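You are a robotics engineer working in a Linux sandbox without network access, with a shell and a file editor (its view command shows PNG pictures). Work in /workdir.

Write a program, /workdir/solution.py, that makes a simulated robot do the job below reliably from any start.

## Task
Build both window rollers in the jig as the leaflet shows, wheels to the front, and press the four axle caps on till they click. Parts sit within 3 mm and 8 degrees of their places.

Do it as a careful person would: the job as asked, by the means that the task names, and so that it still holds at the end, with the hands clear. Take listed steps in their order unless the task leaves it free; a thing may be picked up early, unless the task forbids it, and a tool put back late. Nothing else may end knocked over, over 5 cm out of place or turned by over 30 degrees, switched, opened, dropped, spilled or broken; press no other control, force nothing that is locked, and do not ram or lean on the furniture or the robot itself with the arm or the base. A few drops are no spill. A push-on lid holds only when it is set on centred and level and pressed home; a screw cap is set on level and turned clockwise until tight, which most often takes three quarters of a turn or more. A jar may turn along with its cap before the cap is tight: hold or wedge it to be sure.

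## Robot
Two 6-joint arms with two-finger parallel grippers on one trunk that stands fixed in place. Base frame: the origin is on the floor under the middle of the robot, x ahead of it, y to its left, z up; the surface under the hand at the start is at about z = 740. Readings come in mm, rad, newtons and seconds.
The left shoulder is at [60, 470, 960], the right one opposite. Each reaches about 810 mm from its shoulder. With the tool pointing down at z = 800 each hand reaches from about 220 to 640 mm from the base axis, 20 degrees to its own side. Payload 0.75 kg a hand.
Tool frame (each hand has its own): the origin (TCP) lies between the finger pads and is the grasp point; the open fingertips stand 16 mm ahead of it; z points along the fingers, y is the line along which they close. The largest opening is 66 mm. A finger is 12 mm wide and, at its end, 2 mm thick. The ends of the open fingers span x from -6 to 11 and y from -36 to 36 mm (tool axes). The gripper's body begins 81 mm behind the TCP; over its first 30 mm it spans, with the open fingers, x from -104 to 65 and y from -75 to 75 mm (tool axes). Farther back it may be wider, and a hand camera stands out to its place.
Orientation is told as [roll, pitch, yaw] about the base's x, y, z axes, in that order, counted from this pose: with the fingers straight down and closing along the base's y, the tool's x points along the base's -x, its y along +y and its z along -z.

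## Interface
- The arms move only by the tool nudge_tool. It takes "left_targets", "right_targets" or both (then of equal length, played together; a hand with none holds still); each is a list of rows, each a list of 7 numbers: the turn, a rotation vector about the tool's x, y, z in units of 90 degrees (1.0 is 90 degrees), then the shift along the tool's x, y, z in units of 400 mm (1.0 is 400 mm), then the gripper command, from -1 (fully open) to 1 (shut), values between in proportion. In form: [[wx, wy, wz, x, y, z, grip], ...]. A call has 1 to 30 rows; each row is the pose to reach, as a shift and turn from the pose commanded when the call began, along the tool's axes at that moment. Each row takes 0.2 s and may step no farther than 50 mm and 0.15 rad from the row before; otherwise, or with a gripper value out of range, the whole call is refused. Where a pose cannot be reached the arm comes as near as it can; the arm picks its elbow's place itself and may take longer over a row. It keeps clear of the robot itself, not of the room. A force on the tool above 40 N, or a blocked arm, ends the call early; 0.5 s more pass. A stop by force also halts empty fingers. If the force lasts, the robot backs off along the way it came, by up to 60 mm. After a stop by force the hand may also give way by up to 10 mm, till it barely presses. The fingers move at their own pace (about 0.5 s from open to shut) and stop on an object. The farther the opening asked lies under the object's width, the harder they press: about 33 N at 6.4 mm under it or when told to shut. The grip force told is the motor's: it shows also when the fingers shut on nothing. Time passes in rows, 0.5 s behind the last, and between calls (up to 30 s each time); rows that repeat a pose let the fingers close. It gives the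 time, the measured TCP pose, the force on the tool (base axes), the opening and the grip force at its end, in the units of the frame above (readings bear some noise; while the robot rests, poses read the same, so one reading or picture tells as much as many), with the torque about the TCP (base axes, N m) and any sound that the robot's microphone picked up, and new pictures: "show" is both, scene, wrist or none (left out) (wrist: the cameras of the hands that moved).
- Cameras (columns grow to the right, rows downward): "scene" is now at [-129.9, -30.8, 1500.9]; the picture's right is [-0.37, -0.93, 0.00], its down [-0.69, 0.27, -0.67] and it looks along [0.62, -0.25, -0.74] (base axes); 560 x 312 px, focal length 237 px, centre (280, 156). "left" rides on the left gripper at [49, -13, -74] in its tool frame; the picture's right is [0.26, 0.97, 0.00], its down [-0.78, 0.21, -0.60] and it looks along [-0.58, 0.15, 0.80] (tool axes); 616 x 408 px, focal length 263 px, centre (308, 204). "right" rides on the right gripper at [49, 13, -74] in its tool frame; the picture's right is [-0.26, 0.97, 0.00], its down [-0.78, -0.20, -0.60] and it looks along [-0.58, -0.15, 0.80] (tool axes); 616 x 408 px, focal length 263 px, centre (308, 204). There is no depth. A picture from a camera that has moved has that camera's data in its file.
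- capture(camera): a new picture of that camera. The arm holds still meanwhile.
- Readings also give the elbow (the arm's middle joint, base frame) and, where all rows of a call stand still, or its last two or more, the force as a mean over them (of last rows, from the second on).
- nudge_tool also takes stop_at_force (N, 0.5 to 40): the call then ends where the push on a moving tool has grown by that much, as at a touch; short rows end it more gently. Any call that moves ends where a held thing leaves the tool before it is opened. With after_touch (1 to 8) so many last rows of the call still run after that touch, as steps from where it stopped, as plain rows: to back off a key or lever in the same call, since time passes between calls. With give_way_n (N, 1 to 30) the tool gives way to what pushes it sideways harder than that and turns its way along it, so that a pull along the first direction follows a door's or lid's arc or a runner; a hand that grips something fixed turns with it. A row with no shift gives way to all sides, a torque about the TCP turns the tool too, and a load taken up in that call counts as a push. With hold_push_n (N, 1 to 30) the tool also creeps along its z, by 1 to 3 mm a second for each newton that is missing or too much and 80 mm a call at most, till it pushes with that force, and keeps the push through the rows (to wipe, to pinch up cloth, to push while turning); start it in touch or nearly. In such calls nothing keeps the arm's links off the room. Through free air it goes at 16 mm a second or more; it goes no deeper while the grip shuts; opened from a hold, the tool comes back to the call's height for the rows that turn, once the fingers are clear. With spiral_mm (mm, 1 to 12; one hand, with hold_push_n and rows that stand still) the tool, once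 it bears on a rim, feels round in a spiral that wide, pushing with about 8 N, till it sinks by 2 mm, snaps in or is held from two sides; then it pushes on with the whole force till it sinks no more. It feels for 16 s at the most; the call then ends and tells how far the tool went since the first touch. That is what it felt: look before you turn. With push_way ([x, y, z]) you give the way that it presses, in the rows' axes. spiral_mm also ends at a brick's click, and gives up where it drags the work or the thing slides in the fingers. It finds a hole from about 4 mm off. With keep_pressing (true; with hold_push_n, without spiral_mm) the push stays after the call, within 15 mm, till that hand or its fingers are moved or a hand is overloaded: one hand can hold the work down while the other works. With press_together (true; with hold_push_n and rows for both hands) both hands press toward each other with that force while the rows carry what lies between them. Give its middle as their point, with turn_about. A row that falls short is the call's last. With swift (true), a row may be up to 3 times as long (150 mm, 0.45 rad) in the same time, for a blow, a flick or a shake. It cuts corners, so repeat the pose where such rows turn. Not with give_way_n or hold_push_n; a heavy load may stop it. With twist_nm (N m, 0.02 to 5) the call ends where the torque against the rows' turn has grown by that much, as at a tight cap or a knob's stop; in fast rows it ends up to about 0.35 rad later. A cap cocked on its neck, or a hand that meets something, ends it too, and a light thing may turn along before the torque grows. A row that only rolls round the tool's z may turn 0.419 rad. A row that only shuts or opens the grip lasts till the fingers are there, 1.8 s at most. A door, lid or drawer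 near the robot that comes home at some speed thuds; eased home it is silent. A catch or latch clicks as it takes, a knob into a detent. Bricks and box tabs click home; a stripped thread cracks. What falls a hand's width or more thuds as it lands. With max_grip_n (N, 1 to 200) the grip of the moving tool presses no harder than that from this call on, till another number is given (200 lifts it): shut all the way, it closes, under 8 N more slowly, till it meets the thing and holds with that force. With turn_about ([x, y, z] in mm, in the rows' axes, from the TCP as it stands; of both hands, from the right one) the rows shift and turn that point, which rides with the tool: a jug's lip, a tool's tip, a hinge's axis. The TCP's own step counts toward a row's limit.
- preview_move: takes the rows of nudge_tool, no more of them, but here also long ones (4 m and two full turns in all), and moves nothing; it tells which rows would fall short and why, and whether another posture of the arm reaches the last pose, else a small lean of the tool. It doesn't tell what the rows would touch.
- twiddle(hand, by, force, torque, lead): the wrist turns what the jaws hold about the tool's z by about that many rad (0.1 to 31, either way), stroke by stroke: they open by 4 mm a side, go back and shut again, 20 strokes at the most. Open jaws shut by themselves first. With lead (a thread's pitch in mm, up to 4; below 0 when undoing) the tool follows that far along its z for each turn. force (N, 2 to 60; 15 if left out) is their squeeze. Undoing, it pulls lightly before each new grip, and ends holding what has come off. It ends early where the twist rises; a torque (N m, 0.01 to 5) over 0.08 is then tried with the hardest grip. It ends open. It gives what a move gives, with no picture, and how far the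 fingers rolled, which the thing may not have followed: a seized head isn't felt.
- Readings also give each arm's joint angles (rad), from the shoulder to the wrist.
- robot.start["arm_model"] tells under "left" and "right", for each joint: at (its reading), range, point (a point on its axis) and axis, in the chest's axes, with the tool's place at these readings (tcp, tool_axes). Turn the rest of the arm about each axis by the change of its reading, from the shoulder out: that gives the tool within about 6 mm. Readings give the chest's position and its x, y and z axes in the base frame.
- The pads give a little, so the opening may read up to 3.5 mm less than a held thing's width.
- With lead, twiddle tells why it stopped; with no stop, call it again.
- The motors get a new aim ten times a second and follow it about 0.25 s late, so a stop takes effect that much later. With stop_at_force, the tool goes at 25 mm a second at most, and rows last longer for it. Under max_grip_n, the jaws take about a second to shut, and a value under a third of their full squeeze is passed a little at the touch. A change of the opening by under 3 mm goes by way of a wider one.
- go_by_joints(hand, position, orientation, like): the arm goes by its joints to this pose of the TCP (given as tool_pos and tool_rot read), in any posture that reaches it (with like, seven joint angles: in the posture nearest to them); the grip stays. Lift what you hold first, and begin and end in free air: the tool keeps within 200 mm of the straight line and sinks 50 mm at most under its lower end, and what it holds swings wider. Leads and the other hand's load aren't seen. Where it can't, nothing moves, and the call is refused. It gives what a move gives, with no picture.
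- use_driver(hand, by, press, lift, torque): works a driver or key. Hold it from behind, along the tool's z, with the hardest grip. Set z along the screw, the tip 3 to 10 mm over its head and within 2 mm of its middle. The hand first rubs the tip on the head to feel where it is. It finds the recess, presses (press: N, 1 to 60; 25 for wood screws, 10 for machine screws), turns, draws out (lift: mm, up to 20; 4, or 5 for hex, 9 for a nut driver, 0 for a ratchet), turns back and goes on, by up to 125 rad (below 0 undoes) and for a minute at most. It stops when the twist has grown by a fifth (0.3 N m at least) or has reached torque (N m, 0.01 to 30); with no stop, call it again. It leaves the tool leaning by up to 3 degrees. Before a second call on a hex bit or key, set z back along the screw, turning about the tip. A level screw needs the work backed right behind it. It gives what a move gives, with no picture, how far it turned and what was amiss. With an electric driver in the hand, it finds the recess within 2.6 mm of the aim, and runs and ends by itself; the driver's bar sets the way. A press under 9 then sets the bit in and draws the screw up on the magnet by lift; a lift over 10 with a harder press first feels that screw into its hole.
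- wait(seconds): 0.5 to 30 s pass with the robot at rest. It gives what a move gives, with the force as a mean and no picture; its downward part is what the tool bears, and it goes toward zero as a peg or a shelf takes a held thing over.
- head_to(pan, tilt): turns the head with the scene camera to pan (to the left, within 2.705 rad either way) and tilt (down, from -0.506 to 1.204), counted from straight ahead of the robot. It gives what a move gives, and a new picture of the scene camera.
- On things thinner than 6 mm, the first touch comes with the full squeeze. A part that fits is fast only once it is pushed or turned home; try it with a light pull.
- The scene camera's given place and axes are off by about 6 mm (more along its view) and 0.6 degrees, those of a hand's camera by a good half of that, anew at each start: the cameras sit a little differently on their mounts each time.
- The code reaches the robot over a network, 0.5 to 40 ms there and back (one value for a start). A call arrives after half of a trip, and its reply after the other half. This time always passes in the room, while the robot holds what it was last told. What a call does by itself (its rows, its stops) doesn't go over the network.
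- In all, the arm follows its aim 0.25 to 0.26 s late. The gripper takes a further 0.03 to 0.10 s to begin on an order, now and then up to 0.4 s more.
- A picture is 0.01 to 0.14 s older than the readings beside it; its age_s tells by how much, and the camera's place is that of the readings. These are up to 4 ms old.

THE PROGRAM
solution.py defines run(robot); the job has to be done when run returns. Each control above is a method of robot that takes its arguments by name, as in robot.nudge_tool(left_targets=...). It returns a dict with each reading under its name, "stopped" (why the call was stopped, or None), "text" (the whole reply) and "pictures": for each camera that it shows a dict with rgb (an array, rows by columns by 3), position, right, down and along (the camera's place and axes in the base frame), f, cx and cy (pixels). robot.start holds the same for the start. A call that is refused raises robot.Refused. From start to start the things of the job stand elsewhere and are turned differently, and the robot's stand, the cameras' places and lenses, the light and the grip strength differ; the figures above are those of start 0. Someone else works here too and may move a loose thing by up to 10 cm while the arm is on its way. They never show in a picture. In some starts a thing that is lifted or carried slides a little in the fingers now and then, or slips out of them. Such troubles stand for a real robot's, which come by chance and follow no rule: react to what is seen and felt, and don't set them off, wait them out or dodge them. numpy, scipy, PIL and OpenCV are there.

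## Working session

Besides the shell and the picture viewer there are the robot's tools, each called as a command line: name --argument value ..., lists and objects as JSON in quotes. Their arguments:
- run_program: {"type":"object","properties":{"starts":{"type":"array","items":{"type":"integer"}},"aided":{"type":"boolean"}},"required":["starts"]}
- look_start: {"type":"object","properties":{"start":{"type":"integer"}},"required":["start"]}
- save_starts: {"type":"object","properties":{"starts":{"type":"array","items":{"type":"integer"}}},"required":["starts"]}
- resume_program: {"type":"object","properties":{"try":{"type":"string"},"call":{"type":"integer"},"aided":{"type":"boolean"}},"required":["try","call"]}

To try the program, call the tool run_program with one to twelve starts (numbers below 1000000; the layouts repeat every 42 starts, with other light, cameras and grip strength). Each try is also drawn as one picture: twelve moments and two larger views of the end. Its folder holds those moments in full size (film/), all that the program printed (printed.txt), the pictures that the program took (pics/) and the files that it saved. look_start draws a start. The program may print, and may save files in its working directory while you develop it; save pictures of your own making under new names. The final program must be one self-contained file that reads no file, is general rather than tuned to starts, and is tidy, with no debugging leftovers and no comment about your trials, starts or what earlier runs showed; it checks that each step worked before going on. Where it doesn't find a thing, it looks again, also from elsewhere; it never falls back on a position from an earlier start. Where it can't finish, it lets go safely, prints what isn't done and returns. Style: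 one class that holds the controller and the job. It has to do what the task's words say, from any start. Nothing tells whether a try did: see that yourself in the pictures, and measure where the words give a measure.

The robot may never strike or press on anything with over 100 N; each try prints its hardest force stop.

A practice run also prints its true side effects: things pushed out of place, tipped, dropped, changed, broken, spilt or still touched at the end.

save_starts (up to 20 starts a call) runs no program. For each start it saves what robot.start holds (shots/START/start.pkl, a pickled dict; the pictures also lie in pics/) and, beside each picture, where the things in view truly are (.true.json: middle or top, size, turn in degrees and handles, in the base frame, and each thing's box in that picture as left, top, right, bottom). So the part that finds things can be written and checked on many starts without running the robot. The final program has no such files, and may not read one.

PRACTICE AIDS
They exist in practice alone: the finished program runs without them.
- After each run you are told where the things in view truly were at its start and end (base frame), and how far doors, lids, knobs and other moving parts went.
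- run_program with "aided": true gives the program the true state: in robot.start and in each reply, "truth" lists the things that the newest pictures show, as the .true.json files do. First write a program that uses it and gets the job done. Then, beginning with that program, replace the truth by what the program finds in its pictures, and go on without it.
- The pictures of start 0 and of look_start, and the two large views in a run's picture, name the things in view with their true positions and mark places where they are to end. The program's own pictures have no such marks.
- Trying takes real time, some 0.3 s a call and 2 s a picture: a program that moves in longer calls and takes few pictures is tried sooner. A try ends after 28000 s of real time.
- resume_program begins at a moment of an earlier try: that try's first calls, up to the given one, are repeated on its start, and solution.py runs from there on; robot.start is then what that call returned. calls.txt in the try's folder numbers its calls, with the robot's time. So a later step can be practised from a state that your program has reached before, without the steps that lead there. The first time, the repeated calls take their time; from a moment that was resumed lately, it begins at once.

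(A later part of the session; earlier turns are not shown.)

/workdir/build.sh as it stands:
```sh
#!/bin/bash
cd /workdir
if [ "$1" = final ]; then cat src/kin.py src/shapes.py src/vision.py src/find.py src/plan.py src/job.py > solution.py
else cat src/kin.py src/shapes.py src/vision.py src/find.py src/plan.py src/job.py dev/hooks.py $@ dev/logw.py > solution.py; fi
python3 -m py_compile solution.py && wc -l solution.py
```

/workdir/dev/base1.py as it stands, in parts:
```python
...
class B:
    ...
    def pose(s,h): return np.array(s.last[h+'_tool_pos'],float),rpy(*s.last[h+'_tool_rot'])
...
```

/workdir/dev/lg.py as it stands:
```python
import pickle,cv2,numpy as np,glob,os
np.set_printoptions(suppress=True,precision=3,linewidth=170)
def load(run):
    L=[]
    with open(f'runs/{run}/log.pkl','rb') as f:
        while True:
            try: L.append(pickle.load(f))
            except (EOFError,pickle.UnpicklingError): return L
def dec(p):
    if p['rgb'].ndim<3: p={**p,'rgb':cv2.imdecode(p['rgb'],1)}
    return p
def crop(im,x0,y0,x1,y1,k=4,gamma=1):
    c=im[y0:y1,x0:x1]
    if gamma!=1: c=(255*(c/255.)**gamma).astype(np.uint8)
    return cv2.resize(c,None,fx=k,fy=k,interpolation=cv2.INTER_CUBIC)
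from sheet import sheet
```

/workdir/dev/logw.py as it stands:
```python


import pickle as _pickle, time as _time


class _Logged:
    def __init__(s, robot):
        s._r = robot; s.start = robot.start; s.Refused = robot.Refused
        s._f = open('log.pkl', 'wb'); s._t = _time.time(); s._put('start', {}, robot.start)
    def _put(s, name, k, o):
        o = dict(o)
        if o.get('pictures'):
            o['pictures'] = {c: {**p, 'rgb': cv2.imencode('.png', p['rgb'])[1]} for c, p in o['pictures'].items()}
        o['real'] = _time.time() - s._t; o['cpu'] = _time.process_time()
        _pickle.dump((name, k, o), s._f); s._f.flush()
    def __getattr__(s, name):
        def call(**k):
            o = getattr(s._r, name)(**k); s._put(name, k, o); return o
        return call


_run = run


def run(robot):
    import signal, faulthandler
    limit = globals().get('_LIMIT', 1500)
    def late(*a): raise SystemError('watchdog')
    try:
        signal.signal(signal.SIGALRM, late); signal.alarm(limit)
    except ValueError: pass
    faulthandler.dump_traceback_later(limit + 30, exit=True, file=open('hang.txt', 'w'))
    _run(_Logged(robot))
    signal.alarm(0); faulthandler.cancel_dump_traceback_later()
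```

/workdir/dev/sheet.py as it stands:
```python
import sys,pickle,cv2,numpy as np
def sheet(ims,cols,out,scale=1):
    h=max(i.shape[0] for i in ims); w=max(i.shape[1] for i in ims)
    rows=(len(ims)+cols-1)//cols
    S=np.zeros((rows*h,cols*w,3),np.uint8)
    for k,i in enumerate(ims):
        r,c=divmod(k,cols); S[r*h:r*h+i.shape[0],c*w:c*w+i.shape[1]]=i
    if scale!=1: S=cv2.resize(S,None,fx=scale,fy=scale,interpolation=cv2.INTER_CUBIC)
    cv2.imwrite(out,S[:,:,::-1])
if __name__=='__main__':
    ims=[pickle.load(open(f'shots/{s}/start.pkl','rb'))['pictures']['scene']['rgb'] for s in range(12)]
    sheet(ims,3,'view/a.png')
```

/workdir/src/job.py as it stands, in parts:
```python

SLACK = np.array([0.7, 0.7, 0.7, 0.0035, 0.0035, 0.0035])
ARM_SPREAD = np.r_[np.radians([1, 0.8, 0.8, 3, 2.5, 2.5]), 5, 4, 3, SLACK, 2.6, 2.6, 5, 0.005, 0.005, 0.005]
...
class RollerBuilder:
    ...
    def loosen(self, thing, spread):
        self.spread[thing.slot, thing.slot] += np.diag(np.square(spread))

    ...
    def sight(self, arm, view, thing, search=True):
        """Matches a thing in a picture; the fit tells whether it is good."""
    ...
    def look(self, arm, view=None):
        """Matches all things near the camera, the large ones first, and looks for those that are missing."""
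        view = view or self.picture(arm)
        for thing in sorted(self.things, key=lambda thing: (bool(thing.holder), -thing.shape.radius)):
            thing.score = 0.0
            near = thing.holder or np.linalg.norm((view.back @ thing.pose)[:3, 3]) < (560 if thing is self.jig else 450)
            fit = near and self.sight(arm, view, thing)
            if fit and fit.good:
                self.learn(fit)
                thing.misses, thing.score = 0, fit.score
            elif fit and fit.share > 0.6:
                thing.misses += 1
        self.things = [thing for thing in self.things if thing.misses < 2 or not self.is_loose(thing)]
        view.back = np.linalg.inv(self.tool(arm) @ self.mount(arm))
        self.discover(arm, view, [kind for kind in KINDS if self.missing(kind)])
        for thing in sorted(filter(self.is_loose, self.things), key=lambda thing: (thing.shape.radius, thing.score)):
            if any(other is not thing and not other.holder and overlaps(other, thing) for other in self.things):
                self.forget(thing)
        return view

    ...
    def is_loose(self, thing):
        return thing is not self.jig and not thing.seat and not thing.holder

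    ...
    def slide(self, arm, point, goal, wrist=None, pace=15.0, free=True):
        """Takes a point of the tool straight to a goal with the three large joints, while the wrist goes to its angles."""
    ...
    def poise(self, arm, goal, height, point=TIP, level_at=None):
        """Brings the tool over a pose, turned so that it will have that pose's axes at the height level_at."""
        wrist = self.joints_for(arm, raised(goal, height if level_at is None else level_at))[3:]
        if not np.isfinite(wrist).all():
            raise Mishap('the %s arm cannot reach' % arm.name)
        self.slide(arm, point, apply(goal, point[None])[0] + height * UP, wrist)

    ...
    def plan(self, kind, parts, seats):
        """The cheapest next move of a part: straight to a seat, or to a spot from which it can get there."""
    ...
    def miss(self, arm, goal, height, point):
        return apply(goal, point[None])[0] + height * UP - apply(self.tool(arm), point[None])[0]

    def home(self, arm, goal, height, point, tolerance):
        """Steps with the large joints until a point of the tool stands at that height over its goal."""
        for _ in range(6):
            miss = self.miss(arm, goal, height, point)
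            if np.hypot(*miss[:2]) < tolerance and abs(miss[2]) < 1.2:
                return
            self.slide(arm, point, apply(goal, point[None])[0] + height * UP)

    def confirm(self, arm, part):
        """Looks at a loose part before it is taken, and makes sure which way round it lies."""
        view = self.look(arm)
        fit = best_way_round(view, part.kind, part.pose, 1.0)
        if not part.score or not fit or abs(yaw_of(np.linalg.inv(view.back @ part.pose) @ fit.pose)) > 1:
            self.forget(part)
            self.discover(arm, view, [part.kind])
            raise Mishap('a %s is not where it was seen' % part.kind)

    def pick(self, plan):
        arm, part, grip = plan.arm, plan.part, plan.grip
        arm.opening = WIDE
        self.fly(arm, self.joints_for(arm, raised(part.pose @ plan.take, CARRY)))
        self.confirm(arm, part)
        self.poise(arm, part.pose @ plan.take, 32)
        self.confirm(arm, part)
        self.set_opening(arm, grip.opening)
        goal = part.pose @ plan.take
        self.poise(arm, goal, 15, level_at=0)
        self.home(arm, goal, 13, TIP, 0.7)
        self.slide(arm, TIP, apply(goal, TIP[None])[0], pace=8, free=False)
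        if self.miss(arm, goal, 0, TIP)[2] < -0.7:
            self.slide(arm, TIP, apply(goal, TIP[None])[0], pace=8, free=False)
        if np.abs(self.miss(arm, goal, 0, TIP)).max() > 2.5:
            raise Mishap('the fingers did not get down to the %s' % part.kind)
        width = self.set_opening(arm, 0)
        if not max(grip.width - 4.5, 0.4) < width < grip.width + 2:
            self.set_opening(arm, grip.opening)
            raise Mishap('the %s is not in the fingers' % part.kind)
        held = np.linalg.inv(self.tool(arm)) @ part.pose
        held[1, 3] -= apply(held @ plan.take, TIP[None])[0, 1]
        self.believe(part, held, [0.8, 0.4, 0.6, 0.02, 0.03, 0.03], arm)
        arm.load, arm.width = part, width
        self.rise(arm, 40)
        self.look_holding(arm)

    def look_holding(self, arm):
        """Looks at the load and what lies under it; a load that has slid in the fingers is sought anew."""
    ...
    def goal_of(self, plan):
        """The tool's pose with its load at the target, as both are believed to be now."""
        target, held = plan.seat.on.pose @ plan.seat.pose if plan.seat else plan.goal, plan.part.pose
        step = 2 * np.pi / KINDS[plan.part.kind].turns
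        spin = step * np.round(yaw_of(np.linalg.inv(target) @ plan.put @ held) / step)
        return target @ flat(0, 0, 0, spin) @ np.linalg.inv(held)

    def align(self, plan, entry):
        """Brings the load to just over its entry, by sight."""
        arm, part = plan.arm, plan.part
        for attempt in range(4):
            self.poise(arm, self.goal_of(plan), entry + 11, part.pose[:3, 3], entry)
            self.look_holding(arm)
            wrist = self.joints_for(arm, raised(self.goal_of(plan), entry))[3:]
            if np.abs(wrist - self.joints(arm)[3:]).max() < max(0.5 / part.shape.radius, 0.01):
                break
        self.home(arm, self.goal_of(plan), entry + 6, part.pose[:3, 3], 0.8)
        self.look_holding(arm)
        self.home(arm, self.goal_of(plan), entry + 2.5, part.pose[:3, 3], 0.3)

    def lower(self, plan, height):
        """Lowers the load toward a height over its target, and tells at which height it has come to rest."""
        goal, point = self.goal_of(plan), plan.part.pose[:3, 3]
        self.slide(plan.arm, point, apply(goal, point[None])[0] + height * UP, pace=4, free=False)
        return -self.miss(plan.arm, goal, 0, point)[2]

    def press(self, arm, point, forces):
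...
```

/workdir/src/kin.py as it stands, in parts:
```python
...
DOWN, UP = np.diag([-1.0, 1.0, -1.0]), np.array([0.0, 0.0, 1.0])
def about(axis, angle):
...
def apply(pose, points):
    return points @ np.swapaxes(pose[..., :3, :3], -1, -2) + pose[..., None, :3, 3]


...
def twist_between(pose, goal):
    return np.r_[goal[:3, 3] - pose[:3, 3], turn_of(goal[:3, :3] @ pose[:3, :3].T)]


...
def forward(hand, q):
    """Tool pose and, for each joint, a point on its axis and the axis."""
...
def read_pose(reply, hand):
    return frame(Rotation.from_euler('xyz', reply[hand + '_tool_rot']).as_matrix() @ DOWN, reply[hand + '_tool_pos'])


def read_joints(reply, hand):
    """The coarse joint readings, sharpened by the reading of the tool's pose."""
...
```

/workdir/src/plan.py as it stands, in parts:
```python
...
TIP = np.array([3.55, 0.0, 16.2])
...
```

```bash
cd /workdir && ls runs | tail -20 && cat runs/012_start11/trace.txt | cut -c1-220 | head -150
```

```text
002_start1
005_start0
006_start6
007_start0
008_start0
009_start0
009_start1
009_start2
009_start4
009_start5
009_start9
010_start0
010_start2
011_start11
012_start11
013_start11
013_start19
013_start22
   3   fly right [ 0.   -0.29  1.97  0.    1.45  0.92] err [ 0  1 -6  2  2 -3]
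   4  fly left [-0.53  0.63  0.87 -0.28  1.36 -2.35] err [ 0 -1  3  0 -4  5]
   6  fly left [-0.75  0.71  0.85 -0.08  1.4  -2.54] err [ 1 -9 10  3 -4 -3]
   7  look l fi*=0.92/1.0/0 ji=0.57/0.6/1 ho=0.56/1.0/1 ho=0.61/1.0/1 n 8
   8  fly left [-0.97  0.35  1.43 -0.03  1.26 -2.49] err [ 0 -4  3  0 -6 -6]
   9  look l fi*=0.93/1.0/1 ho=0.67/0.3/1 ho=0.67/1.0/2 n 9
  10  fly left [-0.65 -0.12  2.06 -0.04  1.11 -2.42] err [-1  0  2  0 -4  8]
  11  look l fi*=0.96/1.0/1 n 9
  12  fly left [-0.53  0.13  1.77 -0.09  1.06 -2.54] err [-3  7 -8 -3  3  2]
  13  look l fi*=0.93/1.0/1 ho=0.75/0.8/1 ho=0.66/0.6/3 n 9
  14  fly left [-0.27  0.42  1.34 -0.09  1.2  -2.56] err [ 2 -1  2  0  2 -5]
  15  look l fi*=0.96/1.0/0 ho=0.61/1.0/1 ho=0.70/0.9/4 n 9
  16   fly left [ 0.   -0.29  1.97  0.    1.45 -2.  ] err [ 1  4 -4  1  1 -3]
  17  fly right [0.65 0.7  0.91 0.24 1.36 2.19] err [-4 -3  8  1  3 -2]
  18  look r fi*=0.87/1.0/1 ji=0.60/0.7/3 ho=0.48/0.4/1 wh!0.20/0.9/2 ca!-0.11/1.0/2 ca!0.35/0.6/2 pl!0.64/1.0/6 n 11
  19  fly right [0.95 0.49 1.18 0.1  1.4  2.03] err [ 4  0 -1 -2 -1  2]
  20  look r fi*=0.87/1.0/1 ji!0.48/0.7/6 ho=0.68/0.3/4 ca!0.63/1.0/7 ca!0.14/1.0/1 n 15
  21  fly right [0.71 0.04 1.84 0.1  1.18 2.04] err [ -2   3   0  -1   2 -11]
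  22  look r fi*=0.92/1.0/1 n 15
  23  fly right [0.52 0.42 1.31 0.09 1.34 2.11] err [ 2  3 -4  3  1  5]
  24  look r fi*=0.92/1.0/1 n 15
  24 thing jig [485.2  -1.1 740.2   0.6]
  24 thing housing [424.5 169.4 739.8 -87.2]
  24 thing housing [359.   73.7 739.9 101.9]
  24 thing wheel [364.6 187.4 740.   -0. ]
  24 thing wheel [478.1 225.  740.    0. ]
  24 thing wheel [374.2 306.4 740.1   0. ]
  24 thing cap [ 291.1 -113.6  740.1    0. ]
  24 thing wheel [285.3  66.  740.   -0. ]
  24 thing plate [ 437.1 -200.8  740.    95.1]
  24 thing plate [ 512.1 -192.1  740.   -89.9]
  24 thing cap [287.9 -51.1 740.   -0. ]
  24 thing spacer [ 302.2 -250.   740.    56.4]
  24 thing spacer [ 343.3 -114.3  739.9  135. ]
  24 thing cap [ 348.7 -187.   740.    -0. ]
  24 thing cap [ 283.2 -150.2  740.    -0. ]
  24 left [ 0.84  0.01  0.08 -1.14  0.29 -1.58] [-2.29 -0.67  0.43] [-1.63 -0.72 -0.22]
  24 right [ 0.95  1.12 -1.38 -0.38  1.61 -1.87] [ 4.25  3.5  -2.41] [-0.64  1.13 -1.9 ]
  24 search
  24 PLAN housing left grip 0.1 cost 0.8 [359.   73.7 739.9 101.9] -> [451.2  -1.5 756.7 -89.4] seat clock 63.4 cpu 23
  24 pick
  25   fly right [ 0.   -0.29  1.97  0.    1.45  2.  ] err [-2 -3  3  1 -2 -4]
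  27  fly left [-1.    0.83  1.06  0.11  1.49  0.39] err [  1   5 -10   3   5   1]
  27  confirm
  28   look l ji=0.70/0.4/3 ho=0.77/0.6/5 ho!0.69/1.0/8 pl!0.81/0.3/7 n 15
  28   MISHAP confirm a housing is not where it was seen
  28 free_hand
  29  open 72.0 66.0
  30  open 66.0 66.0
  31 search
  31 PLAN housing left grip 0.1 cost 0.5 [360.   72.9 739.9 102.1] -> [450.9  -1.6 756.6 -89.6] seat clock 80.8 cpu 26
  31 pick
  32  fly left [-1.    0.84  1.05  0.11  1.49  0.38] err [-1 -3  2  1 -1  0]
  32  confirm
  33   look l ji=0.67/0.4/2 ho=0.74/0.6/2 ho=0.67/0.6/1 ho=0.54/0.9/1 n 15
  34  slide err [-0.1  -0.26  2.  ] z 40.8 dq [  1  44  30  -2 -79 -11] da [  1  81  22   0 -77  -7] lag [-3 -1 13  1 -7 -1]
  34  confirm
  35   look l ji=0.69/0.3/2 ho=0.72/0.6/1 ho=0.63/1.0/2 n 15
  36  open 13 13.3
  37  slide err [-0.16 -0.41 -0.15] z 23.7 dq [ -3  28   7   4 -42  -5] da [ -7  23  21   6 -56  -5] lag [ 2  7  3 -2  6  2]
  38  slide err [ 0.73  0.02 -2.11] z 21.7 dq [ 1  7  0  4 -8 -2] da [ 6  6 -9  0  0  0] lag [-3  8 12  1 -2  0]
  39  slide err [-0.22 -0.32  0.06] z 21.7 dq [-1 -5  2 -2  3 -2] da [ -7 -36  13   0   0   0] lag [ 2 39  1  0  1 -2]
  40  slide err [ 0.66 -0.27 -0.45] z 8.7 dq [  1  36 -21   1  -4   4] da [  6  67 -32   0   0   0] lag [-2  8 12  0 -3  2]
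  41  open 0 3.6
  42  slide err [-0.34  0.53 -2.59] z 40.0 dq [  0 -47 -10   0  64   7] da [  1 -86  -6  -3  60  12] lag [-3 47  8  2  0 -2]
  43  look l ho=0.75/0.5/1 ca!0.03/1.0/4 ca!-0.02/0.4/0 ca!-0.13/0.8/1 ho*=0.76/0.4/2 n 15
  43   held [ 2.16 12.75 24.05] tilt [-1.95  0.06] w 3.6
  43 place
  44  slide err [-0.39  0.86 -2.87] z 66.0 dq [  0 -44  -6   0  48   5] da [  0 -36 -23   0  64   7] lag [ -3  38  23   2 -14  -3]
  46  fly left [-0.81  0.99  0.77 -0.17  1.2  -2.29] err [ 0  5 -7  3  3  5]
  47  look l ji=0.60/0.4/2 ca!0.19/1.0/5 ho*=0.67/0.4/2 n 15
  47   held [ 1.88 12.77 24.42] tilt [ 1.06 -0.4 ] w 3.6
  47  align
  48   slide err [-0.32  0.85  0.16] z 34.9 dq [  5  20  66 -26 -95  29] da [  10   19   78  -28 -103   37] lag [-2 14 -4  5 11 -2]
  49   look l ji=0.61/0.4/2 ho*=0.71/0.4/2 n 15
  49    held [ 1.8  12.66 24.09] tilt [-0.51 -0.43] w 3.6
  50   slide err [-0.13 -0.44  0.7 ] z 29.9 dq [ 0 11 -5 -5 -7  2] da [ -6  15 -25   0   0   0] lag [ 3 10 17  0  3  0]
  51   look l ji=0.61/0.4/4 ho*=0.74/0.4/1 n 15
  51    held [ 1.73 12.59 24.06] tilt [-0.93 -0.64] w 3.6
  52   slide err [0.17 0.2  1.07] z 26.4 dq [ 1  7 -2  0 -2  0] da [ 6 10 -5  0  0  0] lag [-2  6 19  0  1  1]
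  53   slide err [ 1.69 -0.46  3.29] z 17.9 dq [  1  27 -34   2  15  -1] da [ -6  23 -15   0   0   0] lag [ 4 10  0  3 15  0]
  53  lower to 1.4 got 4.7 [-3.8, 5.7, 5.1]
  54   slide err [ 2.82 -1.47  6.35] z 15.0 dq [ 0  1 -1 -1 -6 -4] da [  0  15 -21   0   0   0] lag [ 5 -4 21  2  9 -4]
  54  lower to -1.5 got 4.9 [-11.8, 14.1, 10.0]
  54  align
  55   slide err [-2.    0.72 -3.1 ] z 34.9 dq [ -3 -32  27   2  14  -6] da [ -1 -76  36   7  35 -13] lag [  3  41  11  -3 -11   3]
  56   look l ji=0.62/0.4/2 ho*=0.70/0.4/2 n 15
  56    held [ 1.82 12.66 23.92] tilt [-1.23  0.24] w 3.6
  57   slide err [0.3  0.26 0.1 ] z 34.9 dq [ -2  14 -40  18  31 -11] da [ -5  44 -42  20  20 -10] lag [ 5  9 14 -4 -1  2]
  58   look l ji=0.61/0.4/2 ho*=0.72/0.4/1 n 15
  58    held [ 1.82 12.71 23.83] tilt [-0.28 -0.06] w 3.6
  59   slide err [-0.08  0.37 -0.87] z 29.9 dq [ 0 14 -9  0  0  1] da [  0  13 -10   0   0   0] lag [ 5 10 16 -4 -1  3]
  60   look l ji=0.63/0.4/2 ho*=0.76/0.4/1 n 15
  60    held [ 1.83 12.7  23.92] tilt [-0.15 -0.1 ] w 3.6
  61   slide err [ 0.81 -0.18 -0.59] z 26.4 dq [-2  9 -8  7 -1 -4] da [ 0  7 -5  0  0  0] lag [ 3 12 12  3 -3 -2]
  62   slide err [-1.23  0.54 -1.95] z 26.4 dq [-2  0  3  1  4  0] da [ -1 -32  14   0   0   0] lag [ 2 45  2  4  1 -2]
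  63   slide err [-1.07 -0.28  0.02] z 26.4 dq [ 0 -3  0 -3  0  4] da [  5  -1 -14   0   0   0] lag [-3 43 16  1  1  2]
  64   slide err [ 1.02 -0.53  1.01] z 26.4 dq [ 2  0 -3  0 -3 -1] da [ 1 33 -2  0  0  0] lag [-2 11 14  1 -2  2]
  65   slide err [-0.48  1.22 -0.55] z 26.4 dq [ 0 -1  7  2  3 -1] da [ -5 -33  16   0   0   0] lag [ 3 42  5  2  1  1]
  66   slide err [ 0.22 -0.78  1.02] z 26.4 dq [ 0  1 -7 -3 -1 -1] da [ -1  34 -15   0   0   0] lag [ 3 10 14 -1  0  0]
  67   slide err [-0.51  0.35  0.14] z 17.9 dq [  1  21 -10  -1   1   3] da [  6  22 -13   0   0   0] lag [-2  9 16 -2  1  2]
  67  lower to 1.4 got 1.5 [-8.0, 5.9, 0.6]
  68   slide err [-0.28  0.26  1.26] z 15.0 dq [ 0  5 -4  1  0  0] da [ 0  8 -6  0  0  0] lag [-2  6 18 -1  1  2]
  68  lower to -1.5 got -0.2 [-6.9, 6.4, 2.3]
  68  release
  69   open 9.5 9.2
  70   slide err [ 0.24 -0.41 -0.97] z 66.0 dq [ -1 -47 -47   9  96 -24] da [ -5 -89 -34   7  91 -17] lag [ 2 52 -2  1  6 -4]
  71   open 66.0 66.0
  72   look l ji=0.65/0.7/2 ho=0.66/1.0/3 ho=0.74/1.0/1 n 15
  72  SEAT housing [ 0.38  0.07 -1.05 -0.51  0.07  0.13] 0.74
  72 search
  72 PLAN housing left grip 4.1 cost 2.2 [425.  169.  740.1 -87.2] -> [518.8  -1.  756.4 -89.7] seat clock 149.6 cpu 29
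  72 pick
  75  fly left [-0.7   0.38  1.89  0.29  0.69  2.24] err [-3  2 -6  3  4 -6]
  75  confirm
  76   look l ji=0.70/0.2/3 ho=0.73/0.9/5 ho=0.72/0.3/2 n 15
  77  slide err [ 1.22 -0.09  1.77] z 42.1 dq [   6   68   30   35 -100  -38] da [  5  95  27  36 -94 -45] lag [-5  3  1  3  2 -1]
  77  confirm
  78   look l ho=0.73/0.8/2 n 15
  79  open 14 13.9
  80  slide err [ 0.45 -0.71  0.72] z 25.1 dq [ -5  36  18  39 -66 -49] da [ -8  38  22  39 -74 -48] lag [ 1  4 -1  4  6 -4]
  81  slide err [-0.04 -0.14 -0.44] z 23.1 dq [ 1  8  0  0 -3  0] da [  6   7 -11   0   0   0] lag [-5  5  9  4  3 -4]
  82  slide err [-0.7   0.67  0.11] z 10.1 dq [  2  36 -14  -4  -2   3] da [  0  38 -17   0   0   0] lag [-3  2 12  0  1 -1]
  83  open 0 7.0
  84  slide err [-1.14  2.58 -1.39] z 40.0 dq [  2 -72  -2 -38  80  46] da [  2 -99  -7 -48  82  60] lag [-3 33 12  3  2 -4]
  85  look l ca!0.20/1.0/7 ho*=0.67/0.8/1 n 15
  85   held [ 0.48 52.39 26.16] tilt [-0.16  1.25] w 7.0
  85 place
  86  slide err [-0.24  1.95 -1.86] z 66.0 dq [  2 -58 -11 -25  73  36] da [  2 -60 -11 -28  76  35] lag [-3 34 12  6 -2 -3]
  87  fly left [-0.82  1.    0.73  0.21  1.23  2.31] err [ 2  6 -7 -1 12  3]
  88  look l ji=0.70/0.4/2 pl!0.85/0.2/7 sp!0.00/0.4/0 wh!0.28/0.9/1 ho*=0.61/0.8/3 n 15
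  88   held [ 0.62 52.27 26.58] tilt [-0.13  3.19] w 7.0
  88  align
  89   slide err [-0.19  0.44  0.2 ] z 34.8 dq [ -14   -5  110   55 -140  -49] da [ -15  -37  124   61 -144  -57] lag [ 4 45 -6 -5 12  7]
  90   look l ji=0.57/0.3/2 ho*=0.68/0.8/3 n 15
  90    held [ 0.5  52.15 27.12] tilt [0.21 0.39] w 7.0
  91   slide err [-1.81  1.19 -3.04] z 34.8 dq [ -1 -11  33   2 -28 -12] da [ -1 -13  29   4 -25 -11] lag [ 4 47 -2 -6 10  6]
  92   look l ji=0.65/0.3/4 ho*=0.77/0.8/5 n 15
  92    held [ 0.25 51.95 27.85] tilt [0.97 0.55] w 7.0
  93   slide err [ 0.09  1.18 -1.97] z 34.8 dq [  2 -18  35   4 -41 -12] da [ 11 -20  35  -3 -38  -8] lag [-4 48 -1  1  7  3]
  94   look l ji=0.67/0.3/3 ca!-0.04/0.3/0 ho*=0.75/0.8/2 n 15
  94    held [ 0.18 51.76 27.9 ] tilt [-0.03  0.05] w 7.0
  95   slide err [-1.15 -0.86 -1.08] z 29.7 dq [-3  8 -3  1 -7 -4] da [-10  46 -20   0   0   0] lag [ 2 11 16  2  0 -1]
  96   slide err [-1.8   1.61 -1.24] z 29.7 dq [ 3 -6 11 -4  0  1] da [  9 -39  18   0   0   0] lag [-4 44  9 -1  0  1]
  97   slide err [0.74 0.85 0.08] z 29.7 dq [  1   6 -15   2   6   1] da [  0  37 -16   0   0   0] lag [-3 13 10  0  5  2]
  98   slide err [ 0.69 -0.93  0.41] z 29.7 dq [-2  4 -8  0  3  1] da [-7  1 -2  0  0  0] lag [ 2 16  3  0  8  2]
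  99   slide err [ 0.59 -1.4   1.22] z 29.7 dq [ 1 -4  6 -3 -7  2] da [  6 -31   3   0   0   0] lag [-3 43  6 -2  1  4]
 100   slide err [ 0.47  1.41 -0.12] z 29.7 dq [ 3 -4 11 -1 -3 -2] da [ 1 -2  6  0  0  0] lag [-1 41 12 -3 -2  2]
 101   look l ji=0.73/0.3/4 ho*=0.73/0.8/1 n 15
 101    held [ 0.28 51.62 27.62] tilt [-0.16  0.26] w 7.0
```

View /workdir/start0/pics/000_scene.png

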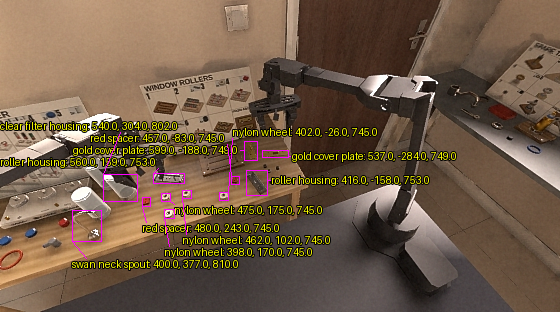

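```bash
cd /workdir && cat dev/ana.py | head -30; cat > dev/t18.py <<'E'
import sys; sys.path.insert(0,'dev')
from lg import *
exec(open('src/kin.py').read())
for run in ('013_start11','013_start19','013_start22'):
    L=load(run); print(run)
    prev=None; rows=[]
    for name,k,o in L:
        if 'left_tool_pos' not in o: continue
        q=read_joints(o,'left'); P=read_pose(o,'left')
        rows.append((q,P))
    steps = []
    for j, d, n in ((0, 2, 4), (0, -2, 5), (2, 3, 6), (2, -3, 10), (1, 3, 8), (4, 2, 7), (4, -2, 8), (3, 3, 5), (3, -3, 5)):
        steps += [np.eye(6)[j] * d] * n
    steps += [np.array([0, -35, 15, 0, 0, 0.]), np.array([0, 35, -15, 0, 0, 0.])] * 3 + [np.array([0, 15, -10, 0, 0, 0.])] * 3
    rows=rows[-len(steps)-1:]
    q=np.array([-0.95, 0.72, 0.8, 0.21, 1.23, 2.31])
    for d,(a,b) in zip(steps,zip(rows,rows[1:])):
        q=q+d/1000; A=forward('left',q)[0]
        e=twist_between(A,b[1]); 
        R=about(2,-q[0])
        print(d.astype(int), 'err rad/tan/z', (R@e[:3]).round(1), 'rot', (1000*R@e[3:]).round(0), 'lag',(1000*(b[0]-q)).round(0), 'step',(R@(b[1][:3,3]-a[1][:3,3])).round(1))
    if run.endswith('11'): continue
E
timeout 100 python3 dev/t18.py | awk 'NR>136' | cut -c1-200
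```

```text
from lg import *
for f in ('kin','shapes','vision','find'): exec(open(f'src/{f}.py').read())
KIND={'roller housing':'housing','gold cover plate':'plate','red spacer':'spacer','nylon wheel':'wheel','black axle cap':'cap'}
MOUNT={h:frame(Rotation.from_matrix(np.array([[s*.2559,.9667,0],[-.7757,s*.2053,-.5967],[-.5769,s*.1528,.8024]]).T).as_matrix(),[48.56,-s*12.9,-73.5]) for h,s in(('left',1),('right',-1))}
JIG={0:(585,-54),1:(485,46),2:(585,-4),4:(485,-54),5:(535,-4),9:(535,-104)}
def truth(L):
    T={}
    for l in L:
        for t in l[2].get('truth',[]):
            if t['name'] in KIND: T[(KIND[t['name']],*t['centre'][:2])]=t['yaw']
    return [(k[0],frame(about(2,np.radians(y)),[k[1],k[2],740])) for k,y in T.items()]
def cross(v): return np.cross(np.eye(3),v)
def draw(view,fits,k=2):
    im=crop(view.rgb,0,0,616,408,k,.8); m=cv2.resize(view.mask.astype(np.uint8),None,fx=k,fy=k,interpolation=0)>0; im[m,2]=np.minimum(im[m,2].astype(int)+50,255)
    for name,f in fits:
        for u in f.edges.pixels: im[tuple(np.clip(((u+.5)*k-.5).round().astype(int)[::-1],0,np.array(im.shape[:2])-1))]=(0,255,0)
        u=(f.edges.pixels.max(0)*k).astype(int); cv2.putText(im,f'{name[:2]} {f.score:.2f}',tuple(u),0,.45,(255,255,255))
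    return im
if __name__=='__main__':
  import time
  MM=pickle.load(open('dev/mount.pkl','rb'))[0]; OUT=[]; ims=[]
  for s in JIG:
    L=load(f'009_start{s}'); TH=[('jig',frame(np.eye(3),[*JIG[s],740]))]+truth(L); t0=time.time()
    for h in HANDS:
        m=MM[s,h]; mount=MOUNT[h]@frame(turn(m[3:]),m[:3]); off=np.zeros(6); P=np.diag([.02,.02,.02,.06,.06,.06])**2
        ls=[l for l in L[1:] if h in l[2].get('pictures',{})][5:]
        for rep in range(2):
          for l in ls:
            o=l[2]; v=prepare(dec(o['pictures'][h])); v.mask=finger_mask(v,mount,66); q=inverse(h,read_pose(o,h))
            x=np.r_[off,np.zeros(6)]; C=np.zeros((12,12)); C[:6,:6]=P; C[6:,6:]=np.diag([3,3,3,.015,.015,.015])**2; fits=[]
013_start22
[2 0 0 0 0 0] err rad/tan/z [-1.2 -1.9 -7.7] rot [-1. 21. -4.] lag [-2. 11.  1. -3.  8.  4.] step [-0.  -0.4 -0.5]
[2 0 0 0 0 0] err rad/tan/z [-1.5 -1.7 -9. ] rot [-1. 22. -2.] lag [-3. 11.  5. -1.  6.  1.] step [-0.4  1.4 -1.3]
[2 0 0 0 0 0] err rad/tan/z [-1.4 -2.6 -9.2] rot [ 1. 20. -2.] lag [-5. 11.  5.  1.  5. -1.] step [ 0.   0.4 -0.2]
[2 0 0 0 0 0] err rad/tan/z [-1.2 -2.4 -9.4] rot [ 2. 22. -3.] lag [-4. 12.  4.  1.  5.  1.] step [ 0.1  1.4 -0.2]
[-2  0  0  0  0  0] err rad/tan/z [-1.3 -1.2 -9.4] rot [ 2. 22. -1.] lag [-2. 12.  5.  1.  5.  1.] step [0. 0. 0.]
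[-2  0  0  0  0  0] err rad/tan/z [-1.3  0.2 -9.5] rot [ 2. 22.  1.] lag [-0. 13.  3.  1.  6.  1.] step [ 0.1  0.1 -0.1]
[-2  0  0  0  0  0] err rad/tan/z [-1.4  1.4 -9.5] rot [ 2. 22.  5.] lag [ 2. 13.  3.  2.  6. -1.] step [0. 0. 0.]
[-2  0  0  0  0  0] err rad/tan/z [ -0.8   1.7 -10.6] rot [ 1. 19.  5.] lag [ 2. 13.  7.  2. -1. -4.] step [ 0.7 -1.  -1.1]
[-2  0  0  0  0  0] err rad/tan/z [ -0.8   2.2 -11.3] rot [ 1. 19.  5.] lag [ 3. 13. 10.  2. -4. -3.] step [ 0.1 -0.7 -0.7]
[0 0 3 0 0 0] err rad/tan/z [ -0.4   0.5 -10.7] rot [-1. 16.  3.] lag [ 1. 13.  7.  1. -4. -3.] step [-0.1 -1.7 -0.5]
[0 0 3 0 0 0] err rad/tan/z [-0.7  0.1 -9.9] rot [-2. 16.  3.] lag [ 1. 12.  6. -1. -1. -3.] step [-0.8 -0.4 -0.3]
[0 0 3 0 0 0] err rad/tan/z [-0.2  0.4 -8.8] rot [-2. 14.  3.] lag [ 1. 13.  3. -0. -1. -3.] step [-0.   0.3 -0.1]
[0 0 3 0 0 0] err rad/tan/z [-1.5  0.3 -8.9] rot [-3. 22.  6.] lag [ 1. 13. -0. -1.  9. -4.] step [-1.8 -0.1 -1.2]
[0 0 3 0 0 0] err rad/tan/z [-1.   0.3 -7.9] rot [-3. 19.  6.] lag [ 1. 14. -3. -1.  9. -4.] step [ 0.   0.  -0.1]
[0 0 3 0 0 0] err rad/tan/z [-0.8  0.  -8.9] rot [-2. 16.  4.] lag [ 0. 13.  2. -1.  2. -3.] step [-0.3 -0.3 -2.1]
[ 0  0 -3  0  0  0] err rad/tan/z [ -1.2  -0.  -10.1] rot [-2. 19.  4.] lag [ 0. 13.  5. -1.  2. -3.] step [ 0.1 -0.1 -0.1]
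[ 0  0 -3  0  0  0] err rad/tan/z [-1.9  0.1 -9.7] rot [-3. 25.  5.] lag [ 1. 15. -0. -2. 11. -2.] step [-0.2  0.1  1.5]
[ 0  0 -3  0  0  0] err rad/tan/z [ -1.7  -0.  -10.9] rot [-2. 23.  3.] lag [ 1. 14.  5. -2.  5. -2.] step [ 0.7 -0.1 -0.1]
[ 0  0 -3  0  0  0] err rad/tan/z [ -2.4  -0.  -12.2] rot [-4. 27.  3.] lag [ 1. 14.  7. -3.  6. -2.] step [-0.1 -0.  -0.1]
[ 0  0 -3  0  0  0] err rad/tan/z [ -2.8   0.1 -11.3] rot [-4. 30.  5.] lag [ 1. 15.  3. -3. 13. -2.] step [0.1 0.2 2. ]
[ 0  0 -3  0  0  0] err rad/tan/z [ -2.4  -0.  -12.2] rot [-2. 31.  1.] lag [ 1. 15.  6. -2.  9.  2.] step [ 0.9 -0.1  0.2]
[ 0  0 -3  0  0  0] err rad/tan/z [ -1.4   0.  -14.4] rot [-3. 25.  0.] lag [ 1. 15. 15. -2. -5. -1.] step [ 1.5  0.  -1.1]
[ 0  0 -3  0  0  0] err rad/tan/z [ -1.9   0.1 -15.7] rot [-4. 30.  1.] lag [ 1. 15. 17. -3. -3. -1.] step [-0.1  0.1 -0.1]
[ 0  0 -3  0  0  0] err rad/tan/z [ -2.1  -0.1 -13.1] rot [-3. 29.  2.] lag [ 0. 16.  7. -3.  6.  0.] step [ 0.3 -0.2  3.7]
[ 0  0 -3  0  0  0] err rad/tan/z [ -2.5   0.  -13. ] rot [-3. 32.  3.] lag [ 1. 16.  6. -3.  9.  0.] step [0.1 0.2 1.2]
[0 3 0 0 0 0] err rad/tan/z [ -2.3  -0.  -11.1] rot [-2. 26.  3.] lag [ 1. 13.  6. -2.  7. -0.] step [ 0.2 -0.   0.1]
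[0 3 0 0 0 0] err rad/tan/z [-1.1 -0.2 -9.9] rot [-3. 17. -0.] lag [ 1.  9. 11. -3. -3.  0.] step [ 1.2 -0.1 -0.7]
[0 3 0 0 0 0] err rad/tan/z [-0.8 -0.2 -9.1] rot [-3. 12. -1.] lag [  1.   6.  16.  -3. -10.  -1.] step [ 0.4 -0.1 -1.1]
[0 3 0 0 0 0] err rad/tan/z [-1.7  0.3 -9.1] rot [ 0. 17.  1.] lag [ 0.  6. 15.  1. -4. -1.] step [-0.9  0.5 -1.8]
[0 3 0 0 0 0] err rad/tan/z [-1.4  0.4 -9.5] rot [ 0. 17.  1.] lag [ 1.  8. 14.  1. -5. -2.] step [ 0.3  0.1 -2.3]
[0 3 0 0 0 0] err rad/tan/z [ -1.6   0.  -10.6] rot [-2. 24. -1.] lag [ 1. 14.  3. -2.  6.  3.] step [-0.2 -0.4 -2.9]
[0 3 0 0 0 0] err rad/tan/z [-1.3 -0.1 -8.7] rot [-1. 20.  0.] lag [ 0. 13.  1. -2.  6.  2.] step [ 0.3 -0.1  0. ]
[0 3 0 0 0 0] err rad/tan/z [-1.4 -0.1 -9.7] rot [-3. 17. -2.] lag [ 1.  8. 13. -3. -5.  1.] step [ 0.   0.  -2.9]
[0 0 0 0 2 0] err rad/tan/z [-1.1 -0.2 -9.8] rot [-2. 16. -0.] lag [ 1.  8. 13. -2. -6.  0.] step [-0.1 -0.1 -0.2]
[0 0 0 0 2 0] err rad/tan/z [-0.7 -0.2 -9.8] rot [-2. 14. -1.] lag [ 1.  9. 13. -2. -8.  0.] step [ 0.   0.  -0.2]
[0 0 0 0 2 0] err rad/tan/z [ -1.9   0.4 -10.1] rot [ 1. 23. -0.] lag [ 1. 10. 10.  0.  2.  1.] step [-1.6  0.7 -0.4]
[0 0 0 0 2 0] err rad/tan/z [ -1.6   0.3 -10.1] rot [ 1. 21. -1.] lag [ 0. 10. 10.  0. -0.  1.] step [-0.1 -0.1 -0.1]
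[0 0 0 0 2 0] err rad/tan/z [-1.2  0.3 -9.9] rot [ 1. 19. -1.] lag [ 0. 10. 10.  0. -2.  1.] step [0. 0. 0.]
[0 0 0 0 2 0] err rad/tan/z [-1.3 -0.5 -9.8] rot [-3. 20. -3.] lag [ 1. 12.  6. -4.  2.  4.] step [-0.4 -0.7  0. ]
[0 0 0 0 2 0] err rad/tan/z [-0.9 -0.6 -9.7] rot [-3. 18. -3.] lag [ 0. 12.  6. -4. -1.  4.] step [-0.1 -0.1 -0.1]
[ 0  0  0  0 -2  0] err rad/tan/z [ -1.3  -0.5 -10. ] rot [-3. 20. -3.] lag [ 1. 12.  6. -4.  1.  4.] step [ 0.1  0.1 -0.1]
[ 0  0  0  0 -2  0] err rad/tan/z [ -1.5  -0.5 -10.1] rot [-3. 22. -2.] lag [ 0. 12.  6. -4.  4.  4.] step [ 0.1 -0.1  0. ]
[ 0  0  0  0 -2  0] err rad/tan/z [ -1.9  -0.4 -10.3] rot [-3. 24. -2.] lag [ 1. 12.  6. -4.  5.  4.] step [0.1 0.1 0. ]
[ 0  0  0  0 -2  0] err rad/tan/z [-1.5 -0.5 -9.9] rot [-3. 21. -3.] lag [ 1. 12.  6. -5.  3.  4.] step [ 0.7 -0.2  0.5]
[ 0  0  0  0 -2  0] err rad/tan/z [ -1.8  -0.5 -10. ] rot [-3. 23. -2.] lag [ 0. 12.  6. -5.  5.  4.] step [ 0.1 -0.1  0. ]
[ 0  0  0  0 -2  0] err rad/tan/z [-1.3 -0.5 -9.8] rot [-4. 25. -0.] lag [ 0. 16. -2. -5. 10.  3.] step [0.9 0.  0.4]
[ 0  0  0  0 -2  0] err rad/tan/z [ -0.7  -0.4 -10. ] rot [-4. 19. -2.] lag [ 1. 14.  3. -5.  2.  4.] step [ 0.9  0.1 -0.1]
[ 0  0  0  0 -2  0] err rad/tan/z [ -1.1  -0.3 -10.4] rot [-4. 21. -2.] lag [ 1. 14.  3. -5.  3.  4.] step [ 0.1  0.1 -0.2]
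[0 0 0 3 0 0] err rad/tan/z [ -1.2  -0.9 -10.7] rot [-7. 21. -2.] lag [ 1. 14.  4. -8.  3.  4.] step [-0.1 -0.  -0.2]
[0 0 0 3 0 0] err rad/tan/z [ -1.1   0.1 -10.6] rot [ 1. 22. -2.] lag [ 0. 15.  3. -1.  3.  4.] step [0.1 1.5 0.2]
[0 0 0 3 0 0] err rad/tan/z [ -1.   -0.4 -10.8] rot [-2. 22. -3.] lag [ 0. 15.  3. -4.  3.  4.] step [ 0.1  0.1 -0.1]
[0 0 0 3 0 0] err rad/tan/z [ -1.   -0.9 -11. ] rot [-5. 22. -3.] lag [ 0. 15.  3. -7.  4.  4.] step [0. 0. 0.]
[0 0 0 3 0 0] err rad/tan/z [ -0.8  -0.3 -10.8] rot [-0. 22. -1.] lag [ 0. 16.  1. -2.  4.  4.] step [0.2 1.2 0.3]
[ 0  0  0 -3  0  0] err rad/tan/z [ -0.5   0.4 -11.7] rot [ 2. 20. -4.] lag [ 1. 15.  8.  1. -4.  4.] step [ 0.3  0.1 -1. ]
[ 0  0  0 -3  0  0] err rad/tan/z [ -0.5   0.9 -11.7] rot [ 5. 20. -4.] lag [ 1. 15.  8.  3. -4.  4.] step [-0.1 -0.1 -0.2]
[ 0  0  0 -3  0  0] err rad/tan/z [ -0.6   1.3 -11.8] rot [ 8. 20. -4.] lag [ 0. 15.  8.  6. -4.  4.] step [-0.1 -0.1 -0.2]
[ 0  0  0 -3  0  0] err rad/tan/z [ -1.    1.6 -13.5] rot [ 8. 21. -4.] lag [ 1. 14. 15.  7. -8.  3.] step [-0.5 -0.3 -1.8]
[ 0  0  0 -3  0  0] err rad/tan/z [ -0.9   0.8 -13.9] rot [ 2. 22. -2.] lag [ 1. 15. 14.  2. -8.  2.] step [ 0.2 -1.3 -0.5]
[  0 -35  15   0   0   0] err rad/tan/z [  0.4   0.6 -26.1] rot [ 2. 42. -2.] lag [ 1. 40.  5.  1. -4.  2.] step [-1.8 -0.2  3.8]
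[  0  35 -15   0   0   0] err rad/tan/z [-2.1  0.6 -8.7] rot [ 1. 21. -0.] lag [ 1.  7. 11.  1.  2.  2.] step [ 0.6 -0.   1.4]
[  0 -35  15   0   0   0] err rad/tan/z [  0.8   0.7 -23.1] rot [ 1. 41.  2.] lag [  1.  43. -12.   1.   9.   2.] step [-0.2  0.1  1.6]
[  0  35 -15   0   0   0] err rad/tan/z [-0.7  0.3 -9.6] rot [ 0. 13.  4.] lag [ 0.  8. 15.  3. -9. -6.] step [ 1.6 -0.4 -2.5]
[  0 -35  15   0   0   0] err rad/tan/z [ -0.9   0.7 -26.8] rot [ 0. 50.  7.] lag [ 0. 44. -2.  2. 10. -5.] step [-3.3  0.4 -1.2]
[  0  35 -15   0   0   0] err rad/tan/z [ -1.3   0.1 -10.1] rot [ 0. 18.  1.] lag [-0. 10. 11.  1. -3. -2.] step [ 2.8 -0.6  0.7]
[  0  15 -10   0   0   0] err rad/tan/z [ -2.   -0.2 -10.4] rot [-2. 20.  1.] lag [-0. 10. 11. -1. -1. -1.] step [ 1.1 -0.3 -5.9]
[  0  15 -10   0   0   0] err rad/tan/z [ -2.4  -0.3 -10.9] rot [-1. 22.  0.] lag [-1.  8. 17.  0. -3. -2.] step [ 1.3 -0.1 -6.1]
[  0  15 -10   0   0   0] err rad/tan/z [ -2.8   0.  -11.7] rot [ 1. 24.  1.] lag [-1.  9. 17.  3. -2. -3.] step [ 1.3  0.3 -6.5]
```

```bash
cd /workdir && python3 - <<'E'
import re
s=open('src/job.py').read()
def rep(a,b):
    global s
    assert s.count(a)==1,(s.count(a),a)
    s=s.replace(a,b)
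rep('''            fit = near and self.sight(arm, view, thing)
            if fit and fit.good:
''','''            fit = near and self.sight(arm, view, thing)
            if fit and fit.score > 0.55 and not fit.good and self.is_loose(thing):
                self.loosen(thing, [2, 2, 1, 0.005, 0.005, 0.03])
                fit = self.sight(arm, view, thing)
            if fit and fit.good:
''')
rep("SLACK = np.array([0.7, 0.7, 0.7, 0.0035, 0.0035, 0.0035])","SLACK = np.array([1.0, 1.0, 1.0, 0.005, 0.005, 0.005])")
a=s.index("    def home(self"); b=s.index("    def confirm(")
s=s[:a]+'''    def sink(self, arm, goal, height, point, pace=8.0, free=True):
        """Takes a point of the tool to that height over its goal, and tells at which height it has come to rest."""
        self.slide(arm, point, apply(goal, point[None])[0] + height * UP, pace=pace, free=free)
        return -self.miss(arm, goal, 0, point)[2]

'''+s[b:]
rep('''        self.poise(arm, goal, 15, level_at=0)
        self.home(arm, goal, 13, TIP, 0.7)
        self.slide(arm, TIP, apply(goal, TIP[None])[0], pace=8, free=False)
        if self.miss(arm, goal, 0, TIP)[2] < -0.7:
            self.slide(arm, TIP, apply(goal, TIP[None])[0], pace=8, free=False)
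''','''        self.poise(arm, goal, 17, level_at=0)
        self.sink(arm, goal, 11, TIP)
        if self.sink(arm, goal, 0.3, TIP, free=False) > 0.9:
            self.sink(arm, goal, 0, TIP, free=False)
''')
rep('''        self.home(arm, self.goal_of(plan), entry + 6, part.pose[:3, 3], 0.8)
        self.look_holding(arm)
        self.home(arm, self.goal_of(plan), entry + 2.5, part.pose[:3, 3], 0.3)
''','''        self.lower(plan, entry + 6.5, True)
        self.look_holding(arm)
        self.lower(plan, entry + 2.5, True)
''')
rep('''    def lower(self, plan, height):
        """Lowers the load toward a height over its target, and tells at which height it has come to rest."""
        goal, point = self.goal_of(plan), plan.part.pose[:3, 3]
        self.slide(plan.arm, point, apply(goal, point[None])[0] + height * UP, pace=4, free=False)
        return -self.miss(plan.arm, goal, 0, point)[2]
''','''    def lower(self, plan, height, free=False):
        return self.sink(plan.arm, self.goal_of(plan), height, plan.part.pose[:3, 3], 4, free)
''')
open('src/job.py','w').write(s)
E
echo "
_LIMIT = 3000" > dev/long.py; ./build.sh dev/long.py
```

```text
1301 solution.py
```

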